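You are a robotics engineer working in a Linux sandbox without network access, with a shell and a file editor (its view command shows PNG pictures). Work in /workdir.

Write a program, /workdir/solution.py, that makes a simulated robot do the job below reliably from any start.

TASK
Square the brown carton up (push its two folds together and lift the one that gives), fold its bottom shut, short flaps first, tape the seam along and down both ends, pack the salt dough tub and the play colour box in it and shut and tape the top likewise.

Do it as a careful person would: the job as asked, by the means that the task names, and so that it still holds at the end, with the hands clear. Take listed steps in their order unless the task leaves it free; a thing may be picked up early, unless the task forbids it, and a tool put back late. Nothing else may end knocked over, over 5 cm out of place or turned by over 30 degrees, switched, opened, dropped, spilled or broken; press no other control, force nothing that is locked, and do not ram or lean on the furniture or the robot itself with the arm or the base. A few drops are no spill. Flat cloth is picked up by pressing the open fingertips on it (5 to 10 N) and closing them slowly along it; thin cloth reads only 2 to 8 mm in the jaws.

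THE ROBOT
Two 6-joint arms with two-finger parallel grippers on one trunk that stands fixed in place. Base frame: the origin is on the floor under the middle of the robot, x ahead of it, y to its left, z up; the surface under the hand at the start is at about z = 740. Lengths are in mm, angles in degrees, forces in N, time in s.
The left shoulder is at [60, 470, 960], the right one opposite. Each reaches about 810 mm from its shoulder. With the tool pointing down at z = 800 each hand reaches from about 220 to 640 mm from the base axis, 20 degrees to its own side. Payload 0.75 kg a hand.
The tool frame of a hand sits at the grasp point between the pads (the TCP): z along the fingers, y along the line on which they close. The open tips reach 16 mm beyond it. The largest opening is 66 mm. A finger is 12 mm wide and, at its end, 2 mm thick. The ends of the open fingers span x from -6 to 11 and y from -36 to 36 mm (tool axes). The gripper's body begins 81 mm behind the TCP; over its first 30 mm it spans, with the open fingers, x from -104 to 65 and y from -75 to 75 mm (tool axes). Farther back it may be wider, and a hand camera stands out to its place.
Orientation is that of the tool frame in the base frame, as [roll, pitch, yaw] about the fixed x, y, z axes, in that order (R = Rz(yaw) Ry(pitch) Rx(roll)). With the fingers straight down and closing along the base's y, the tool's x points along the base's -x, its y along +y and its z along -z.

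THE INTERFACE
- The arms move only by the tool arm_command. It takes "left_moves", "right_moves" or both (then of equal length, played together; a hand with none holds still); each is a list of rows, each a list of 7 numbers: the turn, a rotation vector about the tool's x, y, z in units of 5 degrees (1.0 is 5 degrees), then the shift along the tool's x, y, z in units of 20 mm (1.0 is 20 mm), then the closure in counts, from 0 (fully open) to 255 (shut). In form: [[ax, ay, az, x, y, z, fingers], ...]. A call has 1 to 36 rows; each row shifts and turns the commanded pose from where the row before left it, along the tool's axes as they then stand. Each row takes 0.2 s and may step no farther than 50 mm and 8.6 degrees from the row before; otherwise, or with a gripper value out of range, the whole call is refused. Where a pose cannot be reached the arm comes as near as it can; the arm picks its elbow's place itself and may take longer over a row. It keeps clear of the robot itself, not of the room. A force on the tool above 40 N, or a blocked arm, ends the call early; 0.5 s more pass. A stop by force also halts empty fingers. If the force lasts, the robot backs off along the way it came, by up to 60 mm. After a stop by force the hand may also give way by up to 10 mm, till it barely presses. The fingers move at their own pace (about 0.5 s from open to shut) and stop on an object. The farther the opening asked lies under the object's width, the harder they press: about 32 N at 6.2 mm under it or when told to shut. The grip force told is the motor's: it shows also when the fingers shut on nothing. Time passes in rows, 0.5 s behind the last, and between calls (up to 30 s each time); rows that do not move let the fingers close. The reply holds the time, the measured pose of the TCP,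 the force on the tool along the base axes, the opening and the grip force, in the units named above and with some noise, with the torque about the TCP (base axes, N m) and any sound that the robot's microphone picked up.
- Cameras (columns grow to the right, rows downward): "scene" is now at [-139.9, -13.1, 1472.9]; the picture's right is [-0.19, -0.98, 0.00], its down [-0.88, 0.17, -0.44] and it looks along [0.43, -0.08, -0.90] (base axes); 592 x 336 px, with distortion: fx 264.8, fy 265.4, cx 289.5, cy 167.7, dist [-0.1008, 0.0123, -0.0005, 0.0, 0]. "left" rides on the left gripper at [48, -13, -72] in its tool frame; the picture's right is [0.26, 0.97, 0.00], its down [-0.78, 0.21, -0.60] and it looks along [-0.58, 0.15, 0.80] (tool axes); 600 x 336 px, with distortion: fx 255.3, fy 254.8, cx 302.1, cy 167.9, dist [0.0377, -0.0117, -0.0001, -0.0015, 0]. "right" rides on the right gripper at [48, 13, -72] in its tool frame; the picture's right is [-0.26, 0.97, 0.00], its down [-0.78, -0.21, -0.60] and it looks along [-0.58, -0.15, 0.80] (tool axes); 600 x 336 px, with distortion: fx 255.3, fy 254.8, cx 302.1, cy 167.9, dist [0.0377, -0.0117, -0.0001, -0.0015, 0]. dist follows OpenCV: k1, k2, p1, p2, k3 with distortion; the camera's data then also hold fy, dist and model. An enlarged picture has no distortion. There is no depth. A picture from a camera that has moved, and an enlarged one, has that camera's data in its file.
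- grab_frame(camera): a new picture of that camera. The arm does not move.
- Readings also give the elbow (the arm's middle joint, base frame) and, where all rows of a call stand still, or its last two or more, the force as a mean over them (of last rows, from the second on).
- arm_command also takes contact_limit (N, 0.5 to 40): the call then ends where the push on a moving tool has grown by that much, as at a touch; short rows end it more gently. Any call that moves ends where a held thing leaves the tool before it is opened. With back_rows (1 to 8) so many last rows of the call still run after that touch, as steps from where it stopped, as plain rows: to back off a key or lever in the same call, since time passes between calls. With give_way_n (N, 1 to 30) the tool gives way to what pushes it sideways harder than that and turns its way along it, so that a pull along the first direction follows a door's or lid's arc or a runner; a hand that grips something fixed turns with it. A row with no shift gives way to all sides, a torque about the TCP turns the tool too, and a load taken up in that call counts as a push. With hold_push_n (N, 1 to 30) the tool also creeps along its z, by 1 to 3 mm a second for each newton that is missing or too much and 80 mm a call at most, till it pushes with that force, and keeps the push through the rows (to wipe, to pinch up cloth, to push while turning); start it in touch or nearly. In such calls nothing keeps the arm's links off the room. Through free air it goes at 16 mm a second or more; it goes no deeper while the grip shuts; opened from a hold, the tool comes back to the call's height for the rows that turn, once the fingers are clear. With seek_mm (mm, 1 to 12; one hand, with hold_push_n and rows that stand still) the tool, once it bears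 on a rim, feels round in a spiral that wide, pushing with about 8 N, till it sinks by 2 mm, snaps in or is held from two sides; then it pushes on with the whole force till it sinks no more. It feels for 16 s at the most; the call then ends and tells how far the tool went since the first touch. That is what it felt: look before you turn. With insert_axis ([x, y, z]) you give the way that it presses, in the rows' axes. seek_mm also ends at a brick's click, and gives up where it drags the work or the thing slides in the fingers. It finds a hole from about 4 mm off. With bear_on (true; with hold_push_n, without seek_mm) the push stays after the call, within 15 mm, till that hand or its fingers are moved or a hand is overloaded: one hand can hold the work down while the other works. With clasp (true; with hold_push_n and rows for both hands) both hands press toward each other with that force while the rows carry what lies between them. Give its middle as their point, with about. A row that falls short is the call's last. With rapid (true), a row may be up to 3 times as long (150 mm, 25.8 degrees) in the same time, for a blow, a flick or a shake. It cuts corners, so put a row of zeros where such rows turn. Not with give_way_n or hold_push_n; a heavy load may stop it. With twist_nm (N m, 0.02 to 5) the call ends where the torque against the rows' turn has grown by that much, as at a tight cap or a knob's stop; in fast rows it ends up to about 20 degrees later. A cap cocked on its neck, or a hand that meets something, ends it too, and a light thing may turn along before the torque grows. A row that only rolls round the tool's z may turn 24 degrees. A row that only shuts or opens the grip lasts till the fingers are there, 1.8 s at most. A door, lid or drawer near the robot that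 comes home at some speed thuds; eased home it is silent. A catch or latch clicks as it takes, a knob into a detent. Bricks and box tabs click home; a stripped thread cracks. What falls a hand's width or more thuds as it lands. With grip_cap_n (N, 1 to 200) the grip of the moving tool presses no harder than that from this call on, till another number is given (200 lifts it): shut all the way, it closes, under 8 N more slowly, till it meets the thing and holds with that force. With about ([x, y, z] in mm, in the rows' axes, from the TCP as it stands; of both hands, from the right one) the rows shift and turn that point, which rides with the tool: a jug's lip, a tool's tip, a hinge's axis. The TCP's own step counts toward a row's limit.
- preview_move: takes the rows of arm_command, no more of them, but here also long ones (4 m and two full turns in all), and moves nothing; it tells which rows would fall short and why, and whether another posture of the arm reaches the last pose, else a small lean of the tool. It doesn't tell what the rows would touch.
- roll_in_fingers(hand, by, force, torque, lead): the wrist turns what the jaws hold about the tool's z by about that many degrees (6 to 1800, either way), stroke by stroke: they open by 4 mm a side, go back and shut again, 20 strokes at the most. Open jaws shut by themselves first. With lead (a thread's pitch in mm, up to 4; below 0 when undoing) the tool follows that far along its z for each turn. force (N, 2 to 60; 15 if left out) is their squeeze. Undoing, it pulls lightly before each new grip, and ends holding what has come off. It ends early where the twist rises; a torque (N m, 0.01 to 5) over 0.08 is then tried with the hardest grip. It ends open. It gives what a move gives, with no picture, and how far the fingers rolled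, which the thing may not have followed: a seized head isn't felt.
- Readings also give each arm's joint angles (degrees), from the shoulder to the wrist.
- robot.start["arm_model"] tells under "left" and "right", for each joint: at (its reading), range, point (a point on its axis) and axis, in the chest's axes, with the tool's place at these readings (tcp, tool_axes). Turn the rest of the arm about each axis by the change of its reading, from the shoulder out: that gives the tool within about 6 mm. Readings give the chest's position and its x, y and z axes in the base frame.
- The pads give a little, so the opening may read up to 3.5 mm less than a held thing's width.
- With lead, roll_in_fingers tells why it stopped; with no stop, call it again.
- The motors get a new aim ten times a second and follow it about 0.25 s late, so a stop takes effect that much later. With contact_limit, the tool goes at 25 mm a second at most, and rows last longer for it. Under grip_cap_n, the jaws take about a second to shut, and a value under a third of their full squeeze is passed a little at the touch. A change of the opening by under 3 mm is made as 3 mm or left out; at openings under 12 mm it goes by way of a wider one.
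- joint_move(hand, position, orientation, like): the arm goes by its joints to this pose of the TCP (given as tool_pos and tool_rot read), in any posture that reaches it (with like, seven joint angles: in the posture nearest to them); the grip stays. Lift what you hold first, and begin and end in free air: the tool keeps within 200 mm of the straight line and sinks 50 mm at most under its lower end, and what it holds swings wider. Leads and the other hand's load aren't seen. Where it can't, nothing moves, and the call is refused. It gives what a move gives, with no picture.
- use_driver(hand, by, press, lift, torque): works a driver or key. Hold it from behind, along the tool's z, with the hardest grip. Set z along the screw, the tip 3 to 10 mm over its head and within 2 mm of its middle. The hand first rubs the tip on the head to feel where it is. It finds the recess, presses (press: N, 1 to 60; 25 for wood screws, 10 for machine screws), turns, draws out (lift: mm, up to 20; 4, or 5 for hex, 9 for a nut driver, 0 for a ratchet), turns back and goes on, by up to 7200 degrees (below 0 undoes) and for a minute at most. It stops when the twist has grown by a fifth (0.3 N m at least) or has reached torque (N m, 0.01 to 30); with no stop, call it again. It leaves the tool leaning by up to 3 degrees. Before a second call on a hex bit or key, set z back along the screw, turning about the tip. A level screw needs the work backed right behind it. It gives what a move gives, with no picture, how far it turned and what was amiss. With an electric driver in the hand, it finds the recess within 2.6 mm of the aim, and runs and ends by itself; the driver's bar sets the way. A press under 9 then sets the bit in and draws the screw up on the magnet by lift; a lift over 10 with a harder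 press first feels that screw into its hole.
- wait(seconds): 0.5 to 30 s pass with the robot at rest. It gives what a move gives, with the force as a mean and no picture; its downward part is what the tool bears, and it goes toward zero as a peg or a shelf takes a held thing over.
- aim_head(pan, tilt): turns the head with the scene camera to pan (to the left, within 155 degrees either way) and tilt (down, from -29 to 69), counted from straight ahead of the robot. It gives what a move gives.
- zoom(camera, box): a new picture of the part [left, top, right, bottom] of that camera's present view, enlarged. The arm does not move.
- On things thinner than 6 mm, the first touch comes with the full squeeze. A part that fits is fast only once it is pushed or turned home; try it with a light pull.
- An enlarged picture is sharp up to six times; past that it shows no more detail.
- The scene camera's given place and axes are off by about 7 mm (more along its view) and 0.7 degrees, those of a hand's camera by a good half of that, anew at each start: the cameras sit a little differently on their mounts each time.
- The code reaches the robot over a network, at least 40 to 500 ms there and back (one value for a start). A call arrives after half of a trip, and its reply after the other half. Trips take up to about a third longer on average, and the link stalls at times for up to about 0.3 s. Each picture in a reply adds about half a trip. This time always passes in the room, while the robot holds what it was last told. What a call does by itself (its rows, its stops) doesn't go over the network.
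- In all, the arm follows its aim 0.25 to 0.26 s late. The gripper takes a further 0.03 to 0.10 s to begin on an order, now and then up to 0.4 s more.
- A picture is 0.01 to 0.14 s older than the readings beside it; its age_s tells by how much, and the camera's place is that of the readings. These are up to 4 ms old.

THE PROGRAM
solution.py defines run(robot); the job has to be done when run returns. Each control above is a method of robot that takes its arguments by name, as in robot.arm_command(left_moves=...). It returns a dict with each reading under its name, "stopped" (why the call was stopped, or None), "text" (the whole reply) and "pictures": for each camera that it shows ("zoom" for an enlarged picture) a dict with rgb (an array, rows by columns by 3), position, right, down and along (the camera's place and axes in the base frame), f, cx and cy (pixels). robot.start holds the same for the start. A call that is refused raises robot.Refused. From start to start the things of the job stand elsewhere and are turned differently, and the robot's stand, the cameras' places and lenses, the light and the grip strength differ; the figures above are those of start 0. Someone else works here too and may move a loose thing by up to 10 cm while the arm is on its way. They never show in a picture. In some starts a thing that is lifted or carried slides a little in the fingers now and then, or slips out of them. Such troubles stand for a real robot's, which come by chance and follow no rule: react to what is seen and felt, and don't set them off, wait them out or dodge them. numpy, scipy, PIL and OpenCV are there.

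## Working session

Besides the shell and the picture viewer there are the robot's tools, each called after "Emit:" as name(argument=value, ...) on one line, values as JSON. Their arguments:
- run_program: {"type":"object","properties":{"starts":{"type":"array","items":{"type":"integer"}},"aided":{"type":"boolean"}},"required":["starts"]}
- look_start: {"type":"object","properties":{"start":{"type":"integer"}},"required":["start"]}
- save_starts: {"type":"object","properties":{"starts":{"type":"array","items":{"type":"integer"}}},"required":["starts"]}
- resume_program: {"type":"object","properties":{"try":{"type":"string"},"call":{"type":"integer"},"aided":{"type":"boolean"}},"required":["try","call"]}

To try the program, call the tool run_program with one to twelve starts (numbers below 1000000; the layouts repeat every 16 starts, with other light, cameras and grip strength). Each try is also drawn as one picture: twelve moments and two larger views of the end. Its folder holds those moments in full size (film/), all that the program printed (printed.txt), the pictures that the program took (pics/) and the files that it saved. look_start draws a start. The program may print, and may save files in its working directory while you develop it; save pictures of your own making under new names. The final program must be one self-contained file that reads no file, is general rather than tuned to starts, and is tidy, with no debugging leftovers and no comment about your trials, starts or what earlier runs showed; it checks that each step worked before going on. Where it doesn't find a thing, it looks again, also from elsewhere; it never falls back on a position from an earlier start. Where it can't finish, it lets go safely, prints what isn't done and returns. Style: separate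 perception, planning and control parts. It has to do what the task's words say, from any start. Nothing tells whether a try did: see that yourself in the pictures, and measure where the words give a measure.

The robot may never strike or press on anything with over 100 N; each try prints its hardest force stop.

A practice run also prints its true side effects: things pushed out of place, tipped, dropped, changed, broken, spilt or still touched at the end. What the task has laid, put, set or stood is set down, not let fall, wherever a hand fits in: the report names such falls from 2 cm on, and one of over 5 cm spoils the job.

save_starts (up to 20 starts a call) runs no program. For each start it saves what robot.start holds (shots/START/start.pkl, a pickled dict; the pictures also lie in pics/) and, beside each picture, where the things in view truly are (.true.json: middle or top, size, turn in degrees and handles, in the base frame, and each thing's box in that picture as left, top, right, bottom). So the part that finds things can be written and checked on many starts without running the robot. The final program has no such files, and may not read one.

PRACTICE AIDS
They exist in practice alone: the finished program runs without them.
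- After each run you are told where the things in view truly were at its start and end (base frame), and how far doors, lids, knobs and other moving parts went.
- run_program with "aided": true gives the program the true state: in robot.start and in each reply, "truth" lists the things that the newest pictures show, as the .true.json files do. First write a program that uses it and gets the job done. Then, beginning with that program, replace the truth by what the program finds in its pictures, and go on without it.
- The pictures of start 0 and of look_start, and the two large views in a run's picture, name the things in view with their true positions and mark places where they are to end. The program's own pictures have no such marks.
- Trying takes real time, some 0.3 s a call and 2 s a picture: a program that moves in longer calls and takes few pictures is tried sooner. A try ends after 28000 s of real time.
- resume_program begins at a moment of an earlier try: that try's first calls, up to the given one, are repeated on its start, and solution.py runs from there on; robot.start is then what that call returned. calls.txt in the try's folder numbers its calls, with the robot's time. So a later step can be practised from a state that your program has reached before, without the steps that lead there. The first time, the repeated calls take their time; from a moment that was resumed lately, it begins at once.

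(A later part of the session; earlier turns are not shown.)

```bash
cd /workdir; cat src/h_job.py
```

```text
# ======================================================================== the job

GRIP_FORCE = 20
WIDTHS = {TUB: 53.0, BOX: 44.0, GUN: 21.0}


class Job:
    """The steps of the job, each with its check."""

    def __init__(self, robot):
        self.rig = Rig(robot)
        self.left, self.right = self.rig.left, self.rig.right
        self.eyes = Eyes(self.rig)
        self.places, self.carton, self.floor = {}, None, {self.left: 0.0, self.right: 0.0}

    # ---- getting to know the room

    def calibrate(self):
        """Take pictures from many sides, to learn where the hands and the cameras truly are."""
        rig, eyes = self.rig, self.eyes
        for arm in (self.left, self.right):
            rig.swing(arm, posture(arm.hand, ASIDE))
        rig.call('aim_head', pan=0, tilt=52)
        shots = [eyes.shot('scene', (x, y, x + 210, y + 119)) for x, y in ((190, 60), (190, 140), (60, 80), (320, 90))]
        for shift in (0, 6):
            for arm in (self.left, self.right):
                for q in VIEWPOINTS:
                    rig.swing(arm, posture(arm.hand, q - vec(shift, shift, 0, 0, 0, 0)))
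                    shots.append(eyes.shot(arm.hand))
                rig.swing(arm, posture(arm.hand, ASIDE))
            if eyes.calibrate(shots):
                return rig.set_zeros(eyes.calibration)
        raise Failed('the cameras show too little to place the hands by')

    def survey(self):
        for thing in (FLAT_CARTON, GUN, TUB, BOX):
            self.find(thing)
        self.map = self.eyes.table_map(self.places)
        self.eyes.note_backdrop(self.map)
        self.stations = Stations(self.room(*self.places), self.places[GUN])
        for arm in (self.left, self.right):
            self.rig.swing(arm, REST[arm.hand])

    def room(self, *without, carton=None):
        places = {thing: place for thing, place in self.places.items() if thing not in without}
        return Room(self.map, places, carton or self.carton)

    def find(self, thing):
        """Find a thing on the table: from the head, and failing that from the hands."""
        place = self.eyes.find(thing, near=self.places.get(thing))
        for arm, q in product((self.left, self.right), VIEWPOINTS[[4, 5]]):
            if place is None and arm.opening > 60:
                back = arm.aim
                self.rig.swing(arm, posture(arm.hand, q))
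                place = self.eyes.find(thing, arm.hand) or self.eyes.find(thing)
                self.rig.swing(arm, back)
        if place is None:
            raise Failed(f'the {thing.name} is not to be seen')
        self.places[thing] = place
        return place

    def rest(self, *arms):
        """Raise these hands and take them out of the head's sight of the work."""
        for arm in arms:
            arm.push = np.zeros(3)
        self.rig.move({arm: arm.aim + max(0, 900 - arm.aim(TIP)[2]) * Z for arm in arms})
        self.rig.travel({arm: REST[arm.hand] for arm in arms})
        for arm in arms:
            self.rig.resync(arm)

    # ---- taking and setting down the tub and the box

    def pick(self, arm, thing, bite):
        """Grip the tub or the box where it stands. Gives the grip's tilt, or None if the fingers found nothing."""
        rig, place = self.rig, self.places[thing]
        arm.closure = OPEN
        for _ in range(4):
            ease, tilt, grip = best_grip(self.room(thing, FLAT_CARTON), arm.hand, thing, place, bite)
            if ease < 0:
                return None
            rig.travel({arm: grip + HOVER + 30 * grip.R[:, 0]})
            seen = self.eyes.find(thing, arm.hand, place) or self.find(thing)
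            moved, place = np.linalg.norm(seen.p - place.p), seen
            self.places[thing] = place
            if moved < 15:
                break
        grip = min((pose for _, pose in grips(thing, place, bite.at_tilt(tilt))), key=lambda pose: np.linalg.norm(pose.R - grip.R))
        rig.move({arm: [grip + HOVER, grip + 45 * Z]})
        if rig.move({arm: grip}, step=5, contact_limit=20):
            rig.settle(arm)
            if abs(rig.grip(arm, SHUT, grip_cap_n=GRIP_FORCE) - WIDTHS[thing]) < 6:
                return tilt
        self.let_go(arm)
        return None

    def holds(self, arm, thing):
        return abs(arm.opening - WIDTHS[thing]) < 8

    def let_go(self, arm, rise=HOVER):
        arm.push = np.zeros(3)
        self.rig.grip(arm, OPEN, grip_cap_n=200)
        self.rig.move({arm: arm.aim + rise})

    def set_down(self, arm, pose):
        """Lower what the hand holds till it stands."""
        self.rig.move({arm: pose + 14 * Z}, step=15)
        self.rig.settle(arm)
        self.rig.touch(arm, 22)

    def packing_ease(self, thing, place):
        room = self.room(thing, FLAT_CARTON, carton=self.carton or self.stations.packing)
        return best_grip(room, 'left', thing, place, PACKING[thing])[0]

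    def park(self, thing):
        """Stand the tub or the box where the left hand can take it for packing, and where it is not in the way till then."""
        for slack in (0, 8, 12, 16, 20):
            place, room, bite = self.find(thing), self.room(thing, FLAT_CARTON), PARKING[thing]
            out_of_the_way = self.carton is not None or parking_margin(room, self.stations, thing, place) > 2 - slack
            if out_of_the_way and self.packing_ease(thing, place) > (max(0, 5 - slack) if self.carton is None else 0):
                return
            arm = self.left if best_grip(room, 'left', thing, place, bite)[0] > 0 else self.right
            tilt = self.pick(arm, thing, bite)
            if tilt is not None:
                place, room = self.places[thing], self.room(thing)
                options = ((spot, best_grip(room, arm.hand, thing, spot, bite.at_tilt(tilt)))
                           for spot in spots(room, self.stations, thing, place, midway=arm is self.right)
                           if arm is self.right or self.packing_ease(thing, spot) > 10)
                spot, (_, _, grip) = next((option for option in options if option[1][0] > 5), (place, (0, 0, arm.aim)))
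                lift = carrying_height(self.room(thing, FLAT_CARTON), thing, place, spot) * Z
                if self.rig.move({arm: arm.aim + lift}, step=15) and self.rig.travel({arm: grip + lift}, step=20):
                    self.set_down(arm, grip)
                    self.places[thing] = spot
                elif self.holds(arm, thing):
                    self.rig.touch(arm, lift[2] + 10)
                self.let_go(arm)
            self.rest(arm)
        raise Failed(f'the {thing.name} cannot be moved out of the way')

    def make_room(self):
        self.park(TUB)
        self.park(BOX)

    # ---- squaring the carton up

    def slide_carton(self):
        """Slide the flat carton, under the fingertips, to where both hands can work on it."""
        rig, goal = self.rig, self.stations.squaring
        for _ in range(5):
            place = self.find(FLAT_CARTON)
            if np.linalg.norm(place.p - goal.p) < 18 and abs(wrap(heading(place))) < 5:
                return
            room = self.room(FLAT_CARTON)
            route = sliding_route(room, place, goal)
            grips = {rig.arms[hand]: grip for hand, grip in sliding_grips(room, [place] + route).items()}
            for arm in grips:
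                arm.closure = OPEN
            rig.travel({arm: place * grip + 120 * Z for arm, grip in grips.items()})
            rig.move({arm: place * grip + 15 * Z for arm, grip in grips.items()})
            if all(rig.touch(arm, 30) for arm in grips):
                grips = {arm: grip + (arm.aim.p - (place * grip).p) * Z for arm, grip in grips.items()}
                for pose in route:
                    for arm, grip in grips.items():
                        way = (pose * grip).p - arm.aim.p
                        arm.push = (way / max(np.linalg.norm(way), 5) * 4.5 - 11 * Z) / len(grips)
                    rig.move({arm: pose * grip for arm, grip in grips.items()}, step=8, spin=2, ease=False)
            self.rest(*grips)
        raise Failed('the flat carton cannot be slid into reach of both hands')

    def lift_fold(self, place, angle, height):
        """Push the carton's two folds together and lift the right one. Gives the carton's place once its walls stand."""
        rig, left, right = self.rig, self.left, self.right
        left.closure, right.closure = SHUT, OPEN
        floor = {left: 0.0, right: 0.0}
        prop = lambda y, rise=0.0, angle=0.0: fold_prop(place, y, floor[left] + rise, angle)
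        lifter = lambda angle, out=0.0, rise=0.0: fold_lifter(place, angle, height, out, floor[right] + rise)
        rig.travel({left: prop(125, 170), right: lifter(angle, 14, 170 - raised(angle)[2])})
        rig.move({left: prop(115, 22), right: lifter(angle, 14, 14)})
        for arm, point in [(left, TIP), (right, OUTER)][:2 if angle < 9 else 1]:
            rig.touch(arm, 40)
            floor[arm] = self.floor[arm] = arm.point(point)[2] - TABLE
        left.push = -3 * Z
        rig.move({left: [prop(115), prop(106)], right: [lifter(angle, 14), lifter(angle, 7)]}, step=8)
        rig.settle(right, within=0.7)
        rig.move({left: prop(LENGTH / 2), right: lifter(angle)}, step=8)

        def squeeze(angle, share=1.0):
            way = unit(LENGTH * Y - raised(angle)) * share * np.interp(angle, (10, 20, 30, 45, 60), (25, 18, 11, 5, 2.5))
            left.push, right.push = place.R @ vec(0, -way[1], -3), place.R @ way

        def slack(angle):
            span = lambda one, other: np.linalg.norm(one(TIP) - other(OUTER))
            return span(left.pose, right.pose) - span(prop(LENGTH / 2), lifter(angle))

        for share in (0.25, 0.5, 0.75, 1):
            squeeze(angle, share)
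            rig.move({left: [left.aim] * 2, right: [right.aim] * 2})
            if slack(angle) < -12:
                break
        first, path = slack(angle), [angle]
        place = place + place.R @ Y * (place.inverse()(left.point())[1] - LENGTH / 2 - 2)
        for step in (5, 8, 12, 20, 30, 45, 60, 75, 87):
            if not -16 < slack(path[-1]) < first + (6.5 if path[-1] <= 30 else 20):
                break
            if step > angle:
                path.append(step)
                squeeze(step)
                rig.move({left: prop(LENGTH / 2 + 2, angle=step), right: lifter(step)}, step=8, spin=3)
        else:
            return place
        for step in path[-2::-1]:
            rig.move({right: lifter(step)}, step=8)
        for share in (0.6, 0.3, 0):
            squeeze(path[-1], share)
            rig.move({left: left.aim, right: right.aim})
        rig.move({left: left.aim + place.R @ vec(0, 25, 3), right: right.aim - place.R @ Y * 15}, step=10)
        rig.move({left: left.aim + place.R @ vec(0, 60, 150), right: right.aim + 120 * Z})
        return None

    def overbend(self, place, angle, furthest):
        """Lean the walls far past upright by a fingertip on top, so that they spring back to square."""
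        rig, left, right = self.rig, self.left, self.right
        propped, right.closure = left.push.any(), OPEN
        top = lambda angle, rise: top_presser(place, angle, rise)
        if not propped:
            rig.travel({right: top(angle, 60)})
            rig.move({right: top(angle, 12)})
        right.push = place.R @ vec(0, 2, -4)
        rig.move({right: top(angle, -2)}, step=4, spin=2)
        rise = right.point(INNER)[2] - top(angle, 0)(INNER)[2]
        right.push = place.R @ vec(0, 2, -8)
        rig.move({right: [top(angle, rise)] * 2})
        if propped:
            left.push = np.zeros(3)
            rig.move({left: left.aim + place.R @ vec(0, 35, 8), right: top(97, rise)}, step=6, spin=2)
            rig.move({left: left.aim + place.R @ vec(0, 110, 190)})
        for step in np.linspace(97, furthest, 6):
            right.push = place.R @ vec(0, np.interp(step, (90, 120), (2.5, 0)), -np.interp(step, (100, 140), (8, 4)))
            rig.move({right: top(step, rise)}, step=8, spin=3)
        rig.call('wait', seconds=6)
        right.push = np.zeros(3)
        rig.move({right: [top(step, rise + 0.15 * (furthest - step)) for step in np.linspace(furthest, 100, 4)[1:]]
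                  + [top(95, 35)]}, step=10, spin=4)

    def square_up(self):
        furthest = 141
        for height in (6, 5, 7, 4, 6, 7.5, 3, 6):
            place, angle = self.eyes.tube(self.places[FLAT_CARTON])
            if place is None or angle < 9:
                self.slide_carton()
                place, angle = self.places[FLAT_CARTON], 2
            self.places[FLAT_CARTON] = place
            if abs(angle - 90) < 6:
                return
            if angle < 76:
                place, angle = self.lift_fold(place, angle, height), 87
            else:
                furthest += 0.8 * (90 - angle)
            if place is not None:
                self.overbend(place, angle, furthest)
            self.rest(self.left, self.right)
        raise Failed('the carton does not stay square')

    def stand_up(self):
        """Take the lying carton by its upper bottom flap and stand it on its head at the taping station."""
        rig, arm, place = self.rig, self.right, self.places[FLAT_CARTON]
        goal = self.stations.taping + RIM * Z
        level = as_standing(place) * flap_pinch()
        grip = level.turned(place.R @ Y * 18, level(TIP))
        arm.closure = OPEN
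        rig.swing(arm, grip - 60 * grip.R[:, 2] + 90 * Z)
        rig.move({arm: grip - 50 * grip.R[:, 2]})
        rig.settle(arm)
        rig.move({arm: grip}, step=10)
        rig.grip(arm, SHUT)
        rig.move({arm: [pose * flap_pinch() for pose in raising_route(place, goal)]}, step=12, spin=4)
        rig.settle(arm)
        rig.move({arm: goal * flap_pinch()}, step=4)
        rig.grip(arm, 150)
        rig.move({arm: arm.aim - 80 * arm.aim.R[:, 2]})
        self.rest(arm)
        self.carton = self.eyes.carton(goal, OPEN_END, OPEN_END)
        del self.places[FLAT_CARTON]

    # ---- folding the flaps

    def felt(self, arm):
        """The carton's place, at the height at which this hand has felt the table."""
        return self.carton + self.floor[arm] * Z

    def fold_short_flaps(self):
        """Fold both short flaps in: the far one till it stays, while the left hand goes on holding the near one."""
        rig, left, right, carton = self.rig, self.left, self.right, self.carton

        def near(angle, reach, force=0.0):
            point, way = short_flap(1, angle, reach, -WIDTH / 2 - BOARD + 19)
            left.push = carton.R @ way * force
            return at(self.felt(left)(point - 2 * way), leaning(carton, np.interp(angle, (0, 60), (35, 30)), 0, -Y))

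        def far(angle, reach, force=0.0, across=-30, tilt=None, lean=0):
            point, way = short_flap(-1, angle, reach, across)
            right.push = carton.R @ way * force
            tilt = np.interp(angle, (0, 90), (40, 25)) if tilt is None else tilt
            return at(self.felt(right)(point), leaning(carton, -tilt, lean, X))

        left.closure, right.closure = closure(50), SHUT
        rig.travel({left: near(-35, 45) + 60 * Z, right: far(-35, 45) + 60 * Z})
        rig.move({left: near(-25, 45), right: far(-25, 45)})
        rig.settle(left, right)
        for angle, reach in ((0, 45), (20, 44), (40, 42), (60, 39), (80, 36), (93, 34)):
            force = SHORT_CREASE / reach * min(1, 0.2 + angle / 20)
            rig.move({left: near(angle, reach, force), right: far(angle, reach, force)}, step=8)
        for angle, across, tilt, lean in ((115, -24, 15, 4), (135, -18, 7, 8), (152, -15, 3, 10)):
            rig.move({right: far(angle, 38, SHORT_CREASE / 38, across, tilt, lean)}, step=5, spin=4)
        rig.call('wait', seconds=6)
        rig.move({left: near(93, 34, 4), right: far(120, 38, 2, -15, 7, 8)}, step=8)
        rig.move({right: [far(75, 38, 0, -15, 7, 8), far(75, 38, 0, -15, 7, 8) + 90 * Z]})
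        rig.settle(left)

    def fold_long_flaps(self):
        """Fold the long flaps over the short ones, and leave the open left hand holding both."""
        rig, left, right, carton = self.rig, self.left, self.right, self.carton

        def shut_finger(angle, reach, force=0.0):
            point, way = long_flap(1, angle, reach, 32)
            right.push = carton.R @ way * force
            return at(self.felt(right)(point), leaning(carton, -28, np.interp(angle, (0, 60), (15, 27)), Y))

        def outer_finger(angle, reach, force=0.0):
            point, way = long_flap(-1, angle, reach, 66)
            left.push = carton.R @ way * force
            return at(self.felt(left)(point), leaning(carton, 30, 0, -Y), INNER * (0, 1, 1))

        rig.grip(left, closure(36))
        rig.travel({right: shut_finger(-25, 58) + 60 * Z})
        rig.move({right: shut_finger(-20, 58)})
        rig.settle(right)
        holding = left.push
        for angle, reach in ((0, 58), (15, 58), (30, 56), (45, 54), (60, 51), (75, 48), (90, 46)):
            goal = shut_finger(angle, reach, LONG_CREASE / reach * min(1, 0.15 + angle / 20))
            left.push = holding - right.push * (1, 1, 0)
            rig.move({right: goal, left: left.aim}, step=8)
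        rig.press(right, -15 * Z)
        left.push = np.zeros(3)
        rig.grip(left, closure(50))
        left.closure = OPEN
        rig.move({left: [left.aim + 40 * Z, outer_finger(-10, 54)]}, step=12)
        for angle, reach in ((0, 54), (15, 53), (30, 51), (45, 48), (60, 44), (75, 40), (90, 37)):
            goal = outer_finger(angle, reach, LONG_CREASE / reach * min(1, 0.15 + angle / 20))
            right.push = -15 * Z - left.push * (1, 1, 0)
            rig.move({left: goal, right: right.aim}, step=8)
        rig.press(left, -14 * Z)
        right.push = np.zeros(3)
        rig.move({right: right.aim + carton.R @ vec(-10, 20, 40)})
        rig.press(left, -20 * Z)
        self.rest(right)

    def fold_flaps(self):
        self.fold_short_flaps()
        self.fold_long_flaps()

    # ---- taping

    def take_gun(self):
        """Grip the gun's handle, let the gun swing down about it on its toe, and bring it upright."""
        rig, arm = self.rig, self.right
        arm.closure = closure(50)
        grip = self.gun_grip = gun_grip(self.find(GUN), arm.zero)
        rig.travel({arm: grip + HOVER})
        rig.move({arm: grip + 30 * Z})
        rig.move({arm: grip}, step=8)
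        rig.settle(arm)
        rig.grip(arm, SHUT)
        rig.grip(arm, SHUT, grip_cap_n=12)
        arm.push = 0.6 * GUN_WEIGHT * Z
        rig.move({arm: [gun_raised(grip, angle) for angle in np.linspace(0, GUN_HANG, 6)[1:]]}, step=15)
        rig.settle(arm)
        rig.grip(arm, SHUT, grip_cap_n=200)
        arm.push = GUN_WEIGHT * Z
        rig.move({arm: [arm.aim + 20 * Z, at(GUN_TURNING, arm.aim.R)]}, step=15)
        rig.move({arm: gun_turning(arm.aim, gun_shown(self.carton))}, spin=8)
        self.hold = self.eyes.gun_hold(arm.pose, gun_hold(GUN_HANG + 4))

    def return_gun(self):
        """Set the gun on its toe where it lay, and let it down on its side."""
        rig, arm, grip = self.rig, self.right, self.gun_grip
        shown = gun_shown(self.carton)
        high = lambda pose: pose + (self.carton.p[2] + 280 - pose(TIP)[2]) * Z
        rig.move({arm: [high(arm.aim), high(shown + vec(-40, 90, 0)), shown]}, step=20, spin=5)
        hold = self.eyes.gun_hold(arm.pose, self.hold) or self.hold
        hang = np.degrees(np.arctan2(hold.R[0, 2], -hold.R[2, 2]))
        lowered = lambda angle: gun_raised(grip, angle, hold(TIP))
        rig.move({arm: gun_turning(arm.aim, at(GUN_TURNING, grip.R))}, spin=8)
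        rig.move({arm: [lowered(hang) + 30 * Z, lowered(hang - 2)]}, step=12)
        arm.push = 0.6 * GUN_WEIGHT * Z
        rig.move({arm: lowered(hang - 6)}, step=8, grip_cap_n=12)
        rig.move({arm: [lowered(angle) for angle in np.linspace(hang - 6, 4, 5)[1:]]}, step=12)
        arm.push = np.zeros(3)
        rig.move({arm: lowered(0)}, step=4)
        rig.grip(arm, closure(50), grip_cap_n=200)
        rig.move({arm: arm.aim + HOVER})
        self.rest(arm)

    def roll(self, along, height, lean, forward=0.0, down=0.0, step=6):
        """Take the gun's roller to a place at the seam, pressing forward and down. Gives where it seems to be."""
        left, right, carton = self.left, self.right, self.felt(self.right)
        right.push = carton.R @ vec(forward, 0, GUN_WEIGHT - down)
        paths = {right: taping_gun(carton, along, height, lean) * self.hold}
        if left.push.any():
            left.push, paths[left] = carton.R @ vec(-0.6 * forward, 0, left.push[2]), left.aim
        self.rig.move(paths, step=step, spin=4)
        return (carton.inverse() * right.pose * self.hold.inverse())(ROLLER)

    def lay_tape(self):
        """Roll the tape up the far end, along the seam and down the near end, and cut it."""
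        rig, left, carton, roll = self.rig, self.left, self.carton, self.roll
        wall, holder = LENGTH / 2 + BOARD + ROLLER_RADIUS, seam_holder(self.felt(left))
        roll(-190, 70, 0, step=15)
        roll(-wall - 15, -5, -18, step=10)
        rig.settle(self.right)
        for force in (6, 11):
            roll(-wall, -5, -18, force)
        on_wall = roll(-wall, 30, -18, 11)[0]
        for height in range(41, 80, 4):
            if roll(-wall, height, -18, 11)[0] > on_wall + 4:
                break
        roll(-wall + 8, height + 10, -14, 7)
        for height in range(height + 14, 90, 5):
            if roll(-96, height, -8, 2)[0] > -101:
                break
        top = level = LID + ROLLER_RADIUS - 2
        settled = lambda place: np.clip(place[2], level - 8, level + 8)
        roll(-94, top, -3, 3, 4)
        for along in (-90, -60, -30):
            top = settled(roll(along, top, 8, 3, 11))
        left.push = np.zeros(3)
        rig.move({left: [left.aim + carton.R @ way for way in (vec(20, -10, 45), vec(5, -110, 60))]})
        left.closure = SHUT
        rig.move({left: holder + carton.R @ vec(40, -110, 60)})
        for along, lean in ((0, 20), (30, 32), (60, 44), (88, 56)):
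            top = settled(roll(along, top, lean, 3, 11))
        rig.move({left: [holder + carton.R @ vec(0, -50, 35), holder + 12 * Z]})
        rig.settle(left)
        for force in (8, 22):
            left.push = -force * Z
            rig.move({left: holder}, step=5)
        roll(102, top, 58, 2, 10)
        roll(wall + 2, top, 60, 2)
        roll(wall + 4, top - 22, 60)
        roll(wall - 4, top - 24, 60, -4)
        for height in (top - 26, 5):
            roll(wall - 10, height, 60, -7, 2)
        for along, height, lean in ((wall + 8, 5, 58), (150, 20, 48), (160, 90, 30)):
            roll(along, height, lean)
        left.push = np.zeros(3)
        rig.move({left: [holder + 25 * Z, holder + carton.R @ vec(40, -130, 80)]})
        self.rest(left)

    def tape(self):
        self.take_gun()
        self.lay_tape()
        self.return_gun()

    # ---- moving the carton between both hands

    def clasp_at(self, middle, tilt=CLASP_TILT, roll=CLASP_ROLL, force=0.0, out=0.0, drift=None, **options):
        """Take both hands to their end walls of a carton whose clasped middle is there."""
        paths = {}
        for arm, side in ((self.left, 1), (self.right, -1)):
            arm.push = -side * force * middle.R[:, 0]
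            paths[arm] = clasper(arm.hand, middle + self.floor[arm] * Z, tilt, roll, out) + (drift[arm] if drift else 0)
        return self.rig.move(paths, **options)

    def spread(self, middle):
        """How much farther apart than they are aimed the clasping hands stand."""
        left, right = (arm.point() - arm.aim(TIP) for arm in (self.left, self.right))
        return (left - right) @ middle.R[:, 0]

    def carry(self, middle, route):
        """Clasp the carton and take it along a route, making up for how the arms trail. False if it got away."""
        arms = self.left, self.right
        self.left.closure = self.right.closure = closure(CLASP_OPENING)
        self.rig.travel({arm: clasper(arm.hand, middle + 130 * Z, CLASP_TILT, CLASP_ROLL, 45) for arm in arms})
        self.clasp_at(middle + 20 * Z, out=25)
        self.clasp_at(middle, out=15)
        self.rig.settle(*arms)
        for share in (0.2, 0.6, 1):
            self.clasp_at(middle, force=share * CLASP_FORCE, step=4)
        drift, tilt, roll = {arm: np.zeros(3) for arm in arms}, CLASP_TILT, CLASP_ROLL
        held = abs(self.spread(middle)) < 14
        for middle, tilt, roll in route if held else ():
            moved = self.clasp_at(middle, tilt, roll, CLASP_FORCE, drift=drift, step=10, spin=5, ease=False)
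            held = moved and self.spread(middle) > -16
            if not held:
                break
            apart = middle.R[:, 0] * self.spread(middle) / 2
            for arm, side in zip(arms, (1, -1)):
                drift[arm] = 0.4 * drift[arm] - 0.6 * (arm.point() - arm.aim(TIP) - side * apart)
        self.clasp_at(middle, tilt, roll, CLASP_FORCE / 3, drift=drift)
        self.clasp_at(middle + 5 * Z, tilt, roll, out=18, drift=drift, step=5)
        self.clasp_at(middle + (TABLE + 210 - middle.p[2]) * Z, CLASP_TILT, roll, out=45)
        self.rest(*arms)
        return held

    def flip(self):
        """Turn the carton over between both hands, and stand it at the packing station."""
        self.carton = self.eyes.carton(self.carton, SHUT_END, OPEN_END)
        start, goal = self.carton - CLASP_HEIGHT * Z, self.stations.packing + LID * Z
        if not self.carry(start, flipping_route(start, goal + CLASP_HEIGHT * Z)):
            raise Failed('lost')
        self.carton = self.eyes.carton(goal, OPEN_END, SHUT_END)

    def shift(self):
        """Bring the packed carton back to the taping station."""
        self.carton = self.eyes.carton(self.carton, OPEN_END, SHUT_END)
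        start, goal = self.carton + CLASP_HEIGHT * Z, self.stations.taping + LID * Z
        if not self.carry(start, shifting_route(start, goal + CLASP_HEIGHT * Z)):
            raise Failed('lost')
        self.carton = self.eyes.carton(goal, OPEN_END, SHUT_END)

    # ---- packing

    def pack(self, thing):
        """Set the tub or the box on the carton's floor."""
        rig, arm = self.rig, self.left
        self.park(thing)
        self.pick(arm, thing, PACKING[thing])
        over_rim = (LID + RIM + 15) * Z
        rig.move({arm: [arm.aim + 15 * Z, arm.aim + over_rim]}, step=15)
        self.carton = self.eyes.carton(self.carton, OPEN_END, SHUT_END)
        pose = stowing(self.felt(arm), thing)
        rig.travel({arm: pose + over_rim}, step=20)
        rig.move({arm: pose + 75 * Z}, step=15)
        rig.settle(arm)
        self.set_down(arm, pose)
        rig.grip(arm, closure(min(66, WIDTHS[thing] + 13)), grip_cap_n=200)
        rig.move({arm: [arm.aim + 30 * Z, arm.aim + over_rim - 30 * Z]}, step=12)
        del self.places[thing]
        arm.closure = OPEN
        self.rest(arm)

    def steps(self):
        return [('look round', self.calibrate), ('find the things', self.survey), ('make room', self.make_room),
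                ('slide the carton into reach', self.slide_carton), ('square the carton up', self.square_up),
                ('stand it on its head', self.stand_up), ('fold its bottom shut', self.fold_flaps),
                ('tape its bottom', self.tape), ('turn it over', self.flip),
                ('pack the tub', lambda: self.pack(TUB)), ('pack the box', lambda: self.pack(BOX)),
                ('bring it back', self.shift), ('fold its top shut', self.fold_flaps), ('tape its top', self.tape)]
```

```bash
cd /workdir; cat src/g_plan.py
```

```text
# ======================================================================== planning

PLATFORM_EDGE, PLATFORM_TOP = 176.0, 833.0
LEAFLET_SLOPE, CLUTTER_TOP = 0.51, TABLE + 78
HOVER = 85 * Z
REST = {'left': at((330, 340, 990), DOWN), 'right': at((330, -400, 990), DOWN)}
ASIDE = vec(-25, -25, 110, 0, 90, -25)
VIEWPOINTS = np.array([[58, 36, 53, -15, 72, 104], [82, 14, 98, -47, 54, 130], [82, 27, 110, -108, 77, -96],
                       [80, 2, 123, -72, 74, -7], [53, 31, 50, -18, 98, 13], [21, -12, 127, 55, 46, -30],
                       [25, 7, 133, 115, 46, -23], [33, 7, 125, 98, 25, -59]], float)


def posture(hand, q):
    """The tool's pose at joint angles given for the right arm, mirrored for the left."""
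    return forward(hand, q * MIRROR[hand])[0]


def stance(yaw, tilt):
    """Fingers down, closing across the direction yaw, their tips ahead of the wrist along it by tilt."""
    return about_z(yaw) @ about_y(-tilt) @ DOWN


def hand_corners(opening):
    """The corners of the gripper's rail, of its two cameras and of the fingers' bulges, in the tool frame."""
    half = opening / 2 + 23
    return np.vstack([block((-28, -76, -100), (25, 76, -69)), block((-110, -25, -132), (-62, 25, -97)),
                      block((38, -25, -90), (62, 25, -68)), block((-18, -half, -29), (18, half, -20))])


def rim(solids):
    """Points all round the footprint of some solids."""
    hull = cv2.convexHull(np.vstack(solids)[:, :2].astype(np.float32))[:, 0].astype(float)
    return np.vstack([np.linspace(a, b, int(np.linalg.norm(b - a) / 12) + 1, endpoint=False)
                      for a, b in zip(hull, np.roll(hull, 1, axis=0))])


class Room:
    """The free space over the table, with some of the job's things, and perhaps the open carton, standing on it."""

    def __init__(self, table_map, places, carton=None):
        self.map, self.edge, self.carton = table_map, table_map.edge, carton
        solids = [solid for thing, place in places.items() for solid in placed(place, thing.body)]
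        taken = table_map.taken.copy()
        for solid in solids + ([] if carton is None else placed(carton, [block(-HALF_SIZE, HALF_SIZE)])):
            cv2.fillConvexPoly(taken, cv2.convexHull(table_map.cells(solid)[:, ::-1].astype(np.int32)), 1)
        self.distance = table_map.CELL * (cv2.distanceTransform(1 - taken, cv2.DIST_L2, 5)
                                          - cv2.distanceTransform(taken, cv2.DIST_L2, 5))

    def gap(self, points):
        """How far points on the table lie from what stands there."""
        cells = self.map.cells(points)
        return self.distance[cells[..., 0], cells[..., 1]]

    def clearance(self, points):
        """How near the nearest of these points in the air comes to the table, the platform, a leaflet or a thing."""
        x, _, z = points.T
        leaflet = self.map.back_line[self.map.cells(points)[:, 1]] + LEAFLET_SLOPE * (z - TABLE) - x
        gaps = [z - TABLE, np.maximum(x - PLATFORM_EDGE, z - PLATFORM_TOP), leaflet, np.maximum(self.gap(points), z - CLUTTER_TOP)]
        if self.carton is not None:
            beside = (abs((points - self.carton.p) @ self.carton.R) - HALF_SIZE)[:, :2].max(1)
            gaps.append(np.maximum(beside, z - TABLE - LID - RIM) - 8)
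        return np.min(gaps)

    def ease(self, hand, poses, opening=66):
        """How comfortably a hand takes these poses; below zero it cannot."""
        margins = [25.0]
        for pose in poses:
            margins += [1.5 * (joint_margin(hand, pose) - 6), self.clearance(placed(pose, [hand_corners(opening)])[0])]
        return min(margins)


class Bite:
    """Where the fingertips take the tub or the box: how far ahead of its middle, how high, and at which tilts."""

    def __init__(self, ahead, height, tilts):
        self.ahead, self.height, self.tilts = ahead, height, tilts

    def grip(self, place, yaw, tilt):
        return at(place.p + about_z(yaw) @ vec(self.ahead, 0, self.height), stance(yaw, tilt))

    def at_tilt(self, tilt):
        return Bite(self.ahead, self.height, [tilt])


PARKING = {TUB: Bite(0, 42, (0, 20, -20, 35)), BOX: Bite(0, 27, (0, 20, -20, 35))}
PACKING = {TUB: Bite(0, 44, [20]), BOX: Bite(20, 34, [22])}


def grips(thing, place, bite):
    """The tool poses that take the tub or the box from above."""
    yaws = range(0, 360, 20) if thing is TUB else heading(place) + vec(0, 180)
    return [(tilt, bite.grip(place, yaw, tilt)) for tilt in bite.tilts for yaw in yaws]


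def best_grip(room, hand, thing, place, bite):
    """The ease, tilt and tool pose of the best grip of this hand on a thing."""
    def merit(grip):
        tilt, pose = grip
        ease = room.ease(hand, [pose, pose + HOVER])
        return ease - 0.2 * abs(tilt) - (0.03 * abs(inverse(hand, pose)[5]) if ease > 0 else 0)
    tilt, pose = max(grips(thing, place, bite), key=merit)
    return room.ease(hand, [pose, pose + HOVER]), tilt, pose


def stowing(carton, thing):
    """The left hand's pose that sets the tub or the box on the carton's floor; it leans the tub, to keep clear of the flaps."""
    along, across, yaw, lean = (58, -20, 18, 16) if thing is TUB else (-10, -12, 0, 0)
    place, bite = carton * upright(along, across, yaw, 2 * BOARD - LID), PACKING[thing]
    return bite.grip(place, heading(place) - 90, bite.tilts[0]).turned(place.R @ Y * -lean, place(-TUB_RADIUS, 0, 0))


class Stations:
    """Where the carton is squared up, where it is folded and taped, and where it is packed."""

    def __init__(self, room, gun):
        beside_gun = np.vstack(placed(gun, GUN.body))[:, 1].max() + 310
        y = np.clip(beside_gun, -80, 15)
        self.squaring = upright(min(400, room.map.back(y - 240, y + 100) - 135), y)
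        self.taping = upright(min(max(350, room.edge + 88), room.map.back(-250, 0) - 172), -115, 135)
        self.packing = upright(min(max(345, room.edge + 95), room.map.back(-70, 130) - 168), 30, 90)

    def spare(self, points):
        """How far points on the table lie from where the carton and the hands will work."""
        x, y = np.moveaxis(points[..., :2] - self.squaring.p[:2], -1, 0)
        return np.minimum.reduce([y - 185, np.maximum(y - 255, abs(x) - 30),
                                  np.maximum(y - 215, np.maximum(-x, x - 110)), points[..., 1] - self.packing.p[1] - 120])


def parking_margin(room, stations, thing, place):
    outline = rim(placed(place, thing.body))
    return min(room.gap(outline).min() - 8, stations.spare(outline).min(), outline[:, 0].min() - room.edge - 4)


def spots(room, stations, thing, place, midway=False):
    """Places to set a thing down, the best first: out of the way, or midway within both hands' reach."""
    grid = np.stack(np.meshgrid(np.arange(240, 560, 10.0), np.arange(-60, 370, 10.0)), -1).reshape(-1, 2)
    ranked = []
    for yaw in ([0] if thing is TUB else [0, 45, 90, 135]):
        outline = grid[:, None] + rim(placed(upright(0, 0, yaw), thing.body))
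        margin = np.minimum(room.gap(outline).min(1) - 8, outline[..., 0].min(1) - room.edge - 4)
        if midway:
            merit = np.minimum(margin, 15) - 0.15 * np.hypot(grid[:, 0] - 300, 2 * grid[:, 1])
        else:
            merit = (np.minimum(np.minimum(margin, stations.spare(outline).min(1)), 20)
                     - 0.02 * np.linalg.norm(grid - place.p[:2], axis=1) - 0.04 * abs(grid[:, 0] - 350))
        ranked += [(merit[i], *grid[i], yaw) for i in np.flatnonzero(margin > 0)]
    return [upright(*entry[1:]) for entry in sorted(ranked, reverse=True)[:60]]


def carrying_height(room, thing, start, end):
    """Just off the table where the way is free, else over all that stands on it."""
    way = np.linspace(start.p, end.p, 30)
    reach = np.linalg.norm(rim(thing.body), axis=1).max()
    return 18.0 if room.gap(way).min() > reach + 12 else CLUTTER_TOP - TABLE + 10


def sliding_route(room, start, goal):
    """Poses of the flat carton on its way to a goal, each nudged clear of what stands near."""
    centre = FLAT_CARTON.anchor * (1, 1, 0)
    turning = wrap(heading(goal) - heading(start))
    count = int(max(np.linalg.norm(goal(centre) - start(centre)) / 25, abs(turning) / 6)) + 2
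    nudges = np.array([(dx, dy, 0) for dx, dy in product(range(-60, 61, 6), repeat=2)], float)
    route, last = [], np.zeros(3)
    for share in np.arange(1, count + 1) / count:
        pose = at(start(centre) + (goal(centre) - start(centre)) * share, start.R @ about_z(turning * share), centre)
        gaps = room.gap(rim(placed(pose, FLAT_CARTON.body)) + nudges[:, None, :2]).min(1)
        merit = np.minimum(gaps, 14) - 0.1 * np.linalg.norm(nudges, axis=1) - 0.1 * np.linalg.norm(nudges - last, axis=1)
        last = nudges[np.argmax(merit)]
        route.append(pose + last)
    return route + [goal]


def sliding_grips(room, route):
    """The hands' poses on the flat carton, in its frame, that serve along a whole route: both hands', or the right one's."""
    def best(hand, y, yaws):
        def ease(grip):
            return room.ease(hand, [pose * grip + lift for pose in route[::2] + route[-1:] for lift in (0 * Z, 50 * Z)])
        grip = max((at((0, y, 9), stance(yaw, tilt)) for yaw in yaws for tilt in (0, 15, 28, 40)),
                   key=lambda grip: ease(grip) - 20 * grip.R[2, 2])
        return grip if ease(grip) > 0 else None
    both = {'left': best('left', 50, range(-105, -10, 15)), 'right': best('right', -190, range(15, 110, 15))}
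    if all(both.values()):
        return both
    alone = best('right', -70, range(-20, 100, 15))
    if alone is None:
        raise Failed('the flat carton lies out of reach')
    return {'right': alone}


def raised(angle):
    """How the top of the lying carton has moved, in its frame, when the side walls stand at angle."""
    return WIDTH * vec(0, -cosd(angle), sind(angle))


def fold_prop(place, y, z, angle):
    """The shut left hand at the lying carton's left fold, leaning away from walls that stand at angle."""
    return at(place(0, y, z), place.R @ turn((-np.interp(angle, (30, 75), (36, 45)), 0, 0)) @ DOWN)


def fold_lifter(place, angle, height, out, rise):
    """The open right hand with its outer fingertip at the right fold, which it meets at height while that lies flat."""
    below = np.interp(angle, (15, 45), (BOARD + raised(2)[2] - height, 5))
    point = vec(0, -LENGTH / 2 - 1 - 2.5 * sind(angle) - out, BOARD - below + rise) + raised(angle)
    return at(place(point), place.R @ turn((12, 0, 0)) @ stance(0, np.interp(angle, (30, 80), (0, 20))), OUTER)


def top_presser(place, angle, rise):
    """The open right hand with its inner fingertip on top of the lying carton."""
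    yaw, lean, pitch = (np.interp(angle, (87, 100, 125), values) for values in ((0, 0, 30), (3, -6, -6), (20, 25, 35)))
    R = place.R @ about_z(yaw) @ turn((lean, 0, 0)) @ stance(0, pitch)
    return at(place(vec(-6, -38, 2 * BOARD + rise) + raised(angle)), R, INNER)


def flap_pinch():
    """The right hand's pose on the long flap at -y of the standing carton, in the carton's frame."""
    return at((-15, -WIDTH / 2 - BOARD / 2, HEIGHT / 2 + 39), about_y(-25) @ DOWN)


def as_standing(place):
    """The frame that the squared, lying carton has when it stands, its end toward the robot being the upper one."""
    return place * Pose((0, 0, WIDTH / 2 + BOARD), np.column_stack([Y, -Z, -X]))


def raising_route(place, goal):
    """Poses of the carton as it is turned up about its far edge and drawn in toward a goal."""
    lying, edge = as_standing(place), place(RIM, 0, 0)
    route = [lying.turned(place.R @ Y * angle, edge) + place.R @ vec(-back, -0.9 * angle, 3 + 0.1 * angle)
             for angle, back in ((15, 30), (30, 77), (50, 150), (70, 192), (90, 235))]
    return route + [goal + 12 * Z]


def leaning(carton, along, across, closing):
    """Fingers down with the wrist leaning toward the carton's +x by along and its +y by across; closing is in its axes."""
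    return carton.R @ frame(-vec(np.tan(np.radians(along)), np.tan(np.radians(across)), 1), closing)


def short_flap(side, angle, reach, across):
    """Where a fingertip bears on the short flap at the carton's +x or -x end, and the way that it pushes."""
    normal = vec(side * cosd(angle), 0, sind(angle))
    hinge = vec(side * LENGTH / 2, across, HEIGHT / 2 - 3)
    return hinge + reach * vec(-side * sind(angle), 0, cosd(angle)) + (4.2 + 0.8 * cosd(angle)) * normal, -normal


def long_flap(side, angle, reach, along):
    """Where a fingertip bears on the long flap at the carton's +y or -y side, and the way that it pushes."""
    normal = vec(0, side * cosd(angle), sind(angle))
    hinge = vec(along, side * WIDTH / 2, HEIGHT / 2 + 1)
    return hinge + reach * vec(0, -side * sind(angle), cosd(angle)) + 5.5 * normal, -normal


GUN_HANG, GUN_TURNING = 43, vec(400, -420, 1040)


def gun_grip(place, zero):
    """The right hand's pose on the lying gun's handle, as square to it as the wrist's range allows."""
    poses = [at(place(GUN_HANDLE + GUN_MIDDLE * Z), place.R @ about_z(180 + off) @ DOWN)
             for off in sorted(range(-16, 17), key=abs)]
    for pose in poses:
        joints = [inverse('right', pose + lift) for lift in (0 * Z, HOVER)]
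        if all(q is not None and abs(q[5] - zero[5]) < JOINT_HIGH[5] - 3 and abs(q[5]) < 178 for q in joints):
            return pose
    raise Failed('the tape gun lies out of reach')


def gun_hold(hang):
    """The tool's pose in the gun's frame when the gun hangs down from the fingers by this angle."""
    return at(GUN_HANDLE, about_y(-hang) @ about_z(180) @ DOWN)


def gun_raised(grip, angle, held=GUN_HANDLE):
    """The hand's pose when it has raised the gun's handle by angle, the gun's toe staying on the table."""
    lying = grip * gun_hold(0).inverse()
    return at(lying.turned(lying.R @ Y * angle, lying(GUN_TOE))(held), grip.R)


def gun_shown(carton):
    """The hand's pose that shows the hanging gun to the head, turned the way that it will tape."""
    return at(GUN_TURNING, about_z(heading(carton) - 90) @ DOWN)


def gun_turning(start, end):
    """Poses between two with the fingers down, the wrist turning the way round that its range allows."""
    first, last = (inverse('right', pose) for pose in (start, end))
    return [at(start(TIP) + (end(TIP) - start(TIP)) * share, forward('right', first + (last - first) * share)[0].R)
            for share in np.linspace(0, 1, 7)[1:]]


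def taping_gun(carton, along, height, lean):
    """The gun's pose with its roller over the seam, its handle leaning ahead by lean."""
    return at(carton(along, 0, height), carton.R @ about_y(lean) @ np.column_stack([-Z, -X, Y]), ROLLER)


def seam_holder(carton):
    """The shut left hand on the taped seam, behind the gun."""
    return at(carton(-42, -10, LID), leaning(carton, 36, -29, (-0.6, -0.8, 0)))


CLASP_HEIGHT, CLASP_OPENING, CLASP_TILT, CLASP_ROLL, CLASP_FORCE = 15.0, 40.0, 34.0, 82.0, 12.0


def clasper(hand, middle, tilt, roll, out=0.0):
    """A half open hand with its upper fingertip on its end wall: tilted from the vertical, and rolled about the long axis."""
    side = 1 if hand == 'left' else -1
    R, level = (about_y(side * angle) @ about_z(90 + side * (90 + roll)) @ DOWN for angle in (tilt, 90))
    upper = np.sign(level[2, 1]) * (CLASP_OPENING / 2 + 2)
    return middle * at(vec(side * (HALF_SIZE[0] + out), 0, 0) + upper * level[:, 1], R, TIP + vec(2.5, upper, 0))


def between(corners, counts):
    return [one.toward(other, share) for one, other, count in zip(corners, corners[1:], counts)
            for share in np.arange(1, count + 1) / count]


def shifting_route(start, goal):
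    """Clasped poses, tilts and rolls that bring the carton to the taping station, and turn it only there."""
    corners = [start, start + 6 * Z, Pose(goal.p, start.R) + 6 * Z, goal + 6 * Z, goal]
    return [(middle, CLASP_TILT, CLASP_ROLL) for middle in between(corners, (1, 4, 4, 1))]


def flipping_route(start, goal):
    """Clasped poses, tilts and rolls that lift the carton, turn it over about its long axis and set it down at a goal."""
    high = Pose(((start.p[0] + goal.p[0]) / 2, -20, TABLE + 195), goal.R)
    turned, above = Pose(start.p + vec(0, 15, 50), goal.R), goal + 80 * Z
    tilts, over = np.linspace(CLASP_TILT, 90, 5), CLASP_ROLL + 180
    route = [(middle, CLASP_TILT, CLASP_ROLL) for middle in between([start, start + 20 * Z, turned], (1, 4))]
    route += [(middle, tilt, CLASP_ROLL) for middle, tilt in zip(between([turned, high], [4]), tilts[1:])]
    route += [(high, 90, roll) for roll in np.linspace(CLASP_ROLL, over, 7)[1:]]
    route += [(middle, tilt, over) for middle, tilt in zip(between([high, above], [4]), tilts[-2::-1])]
    return route + [(goal + rise * Z, CLASP_TILT, over) for rise in (45, 15, 5, -3)]
```

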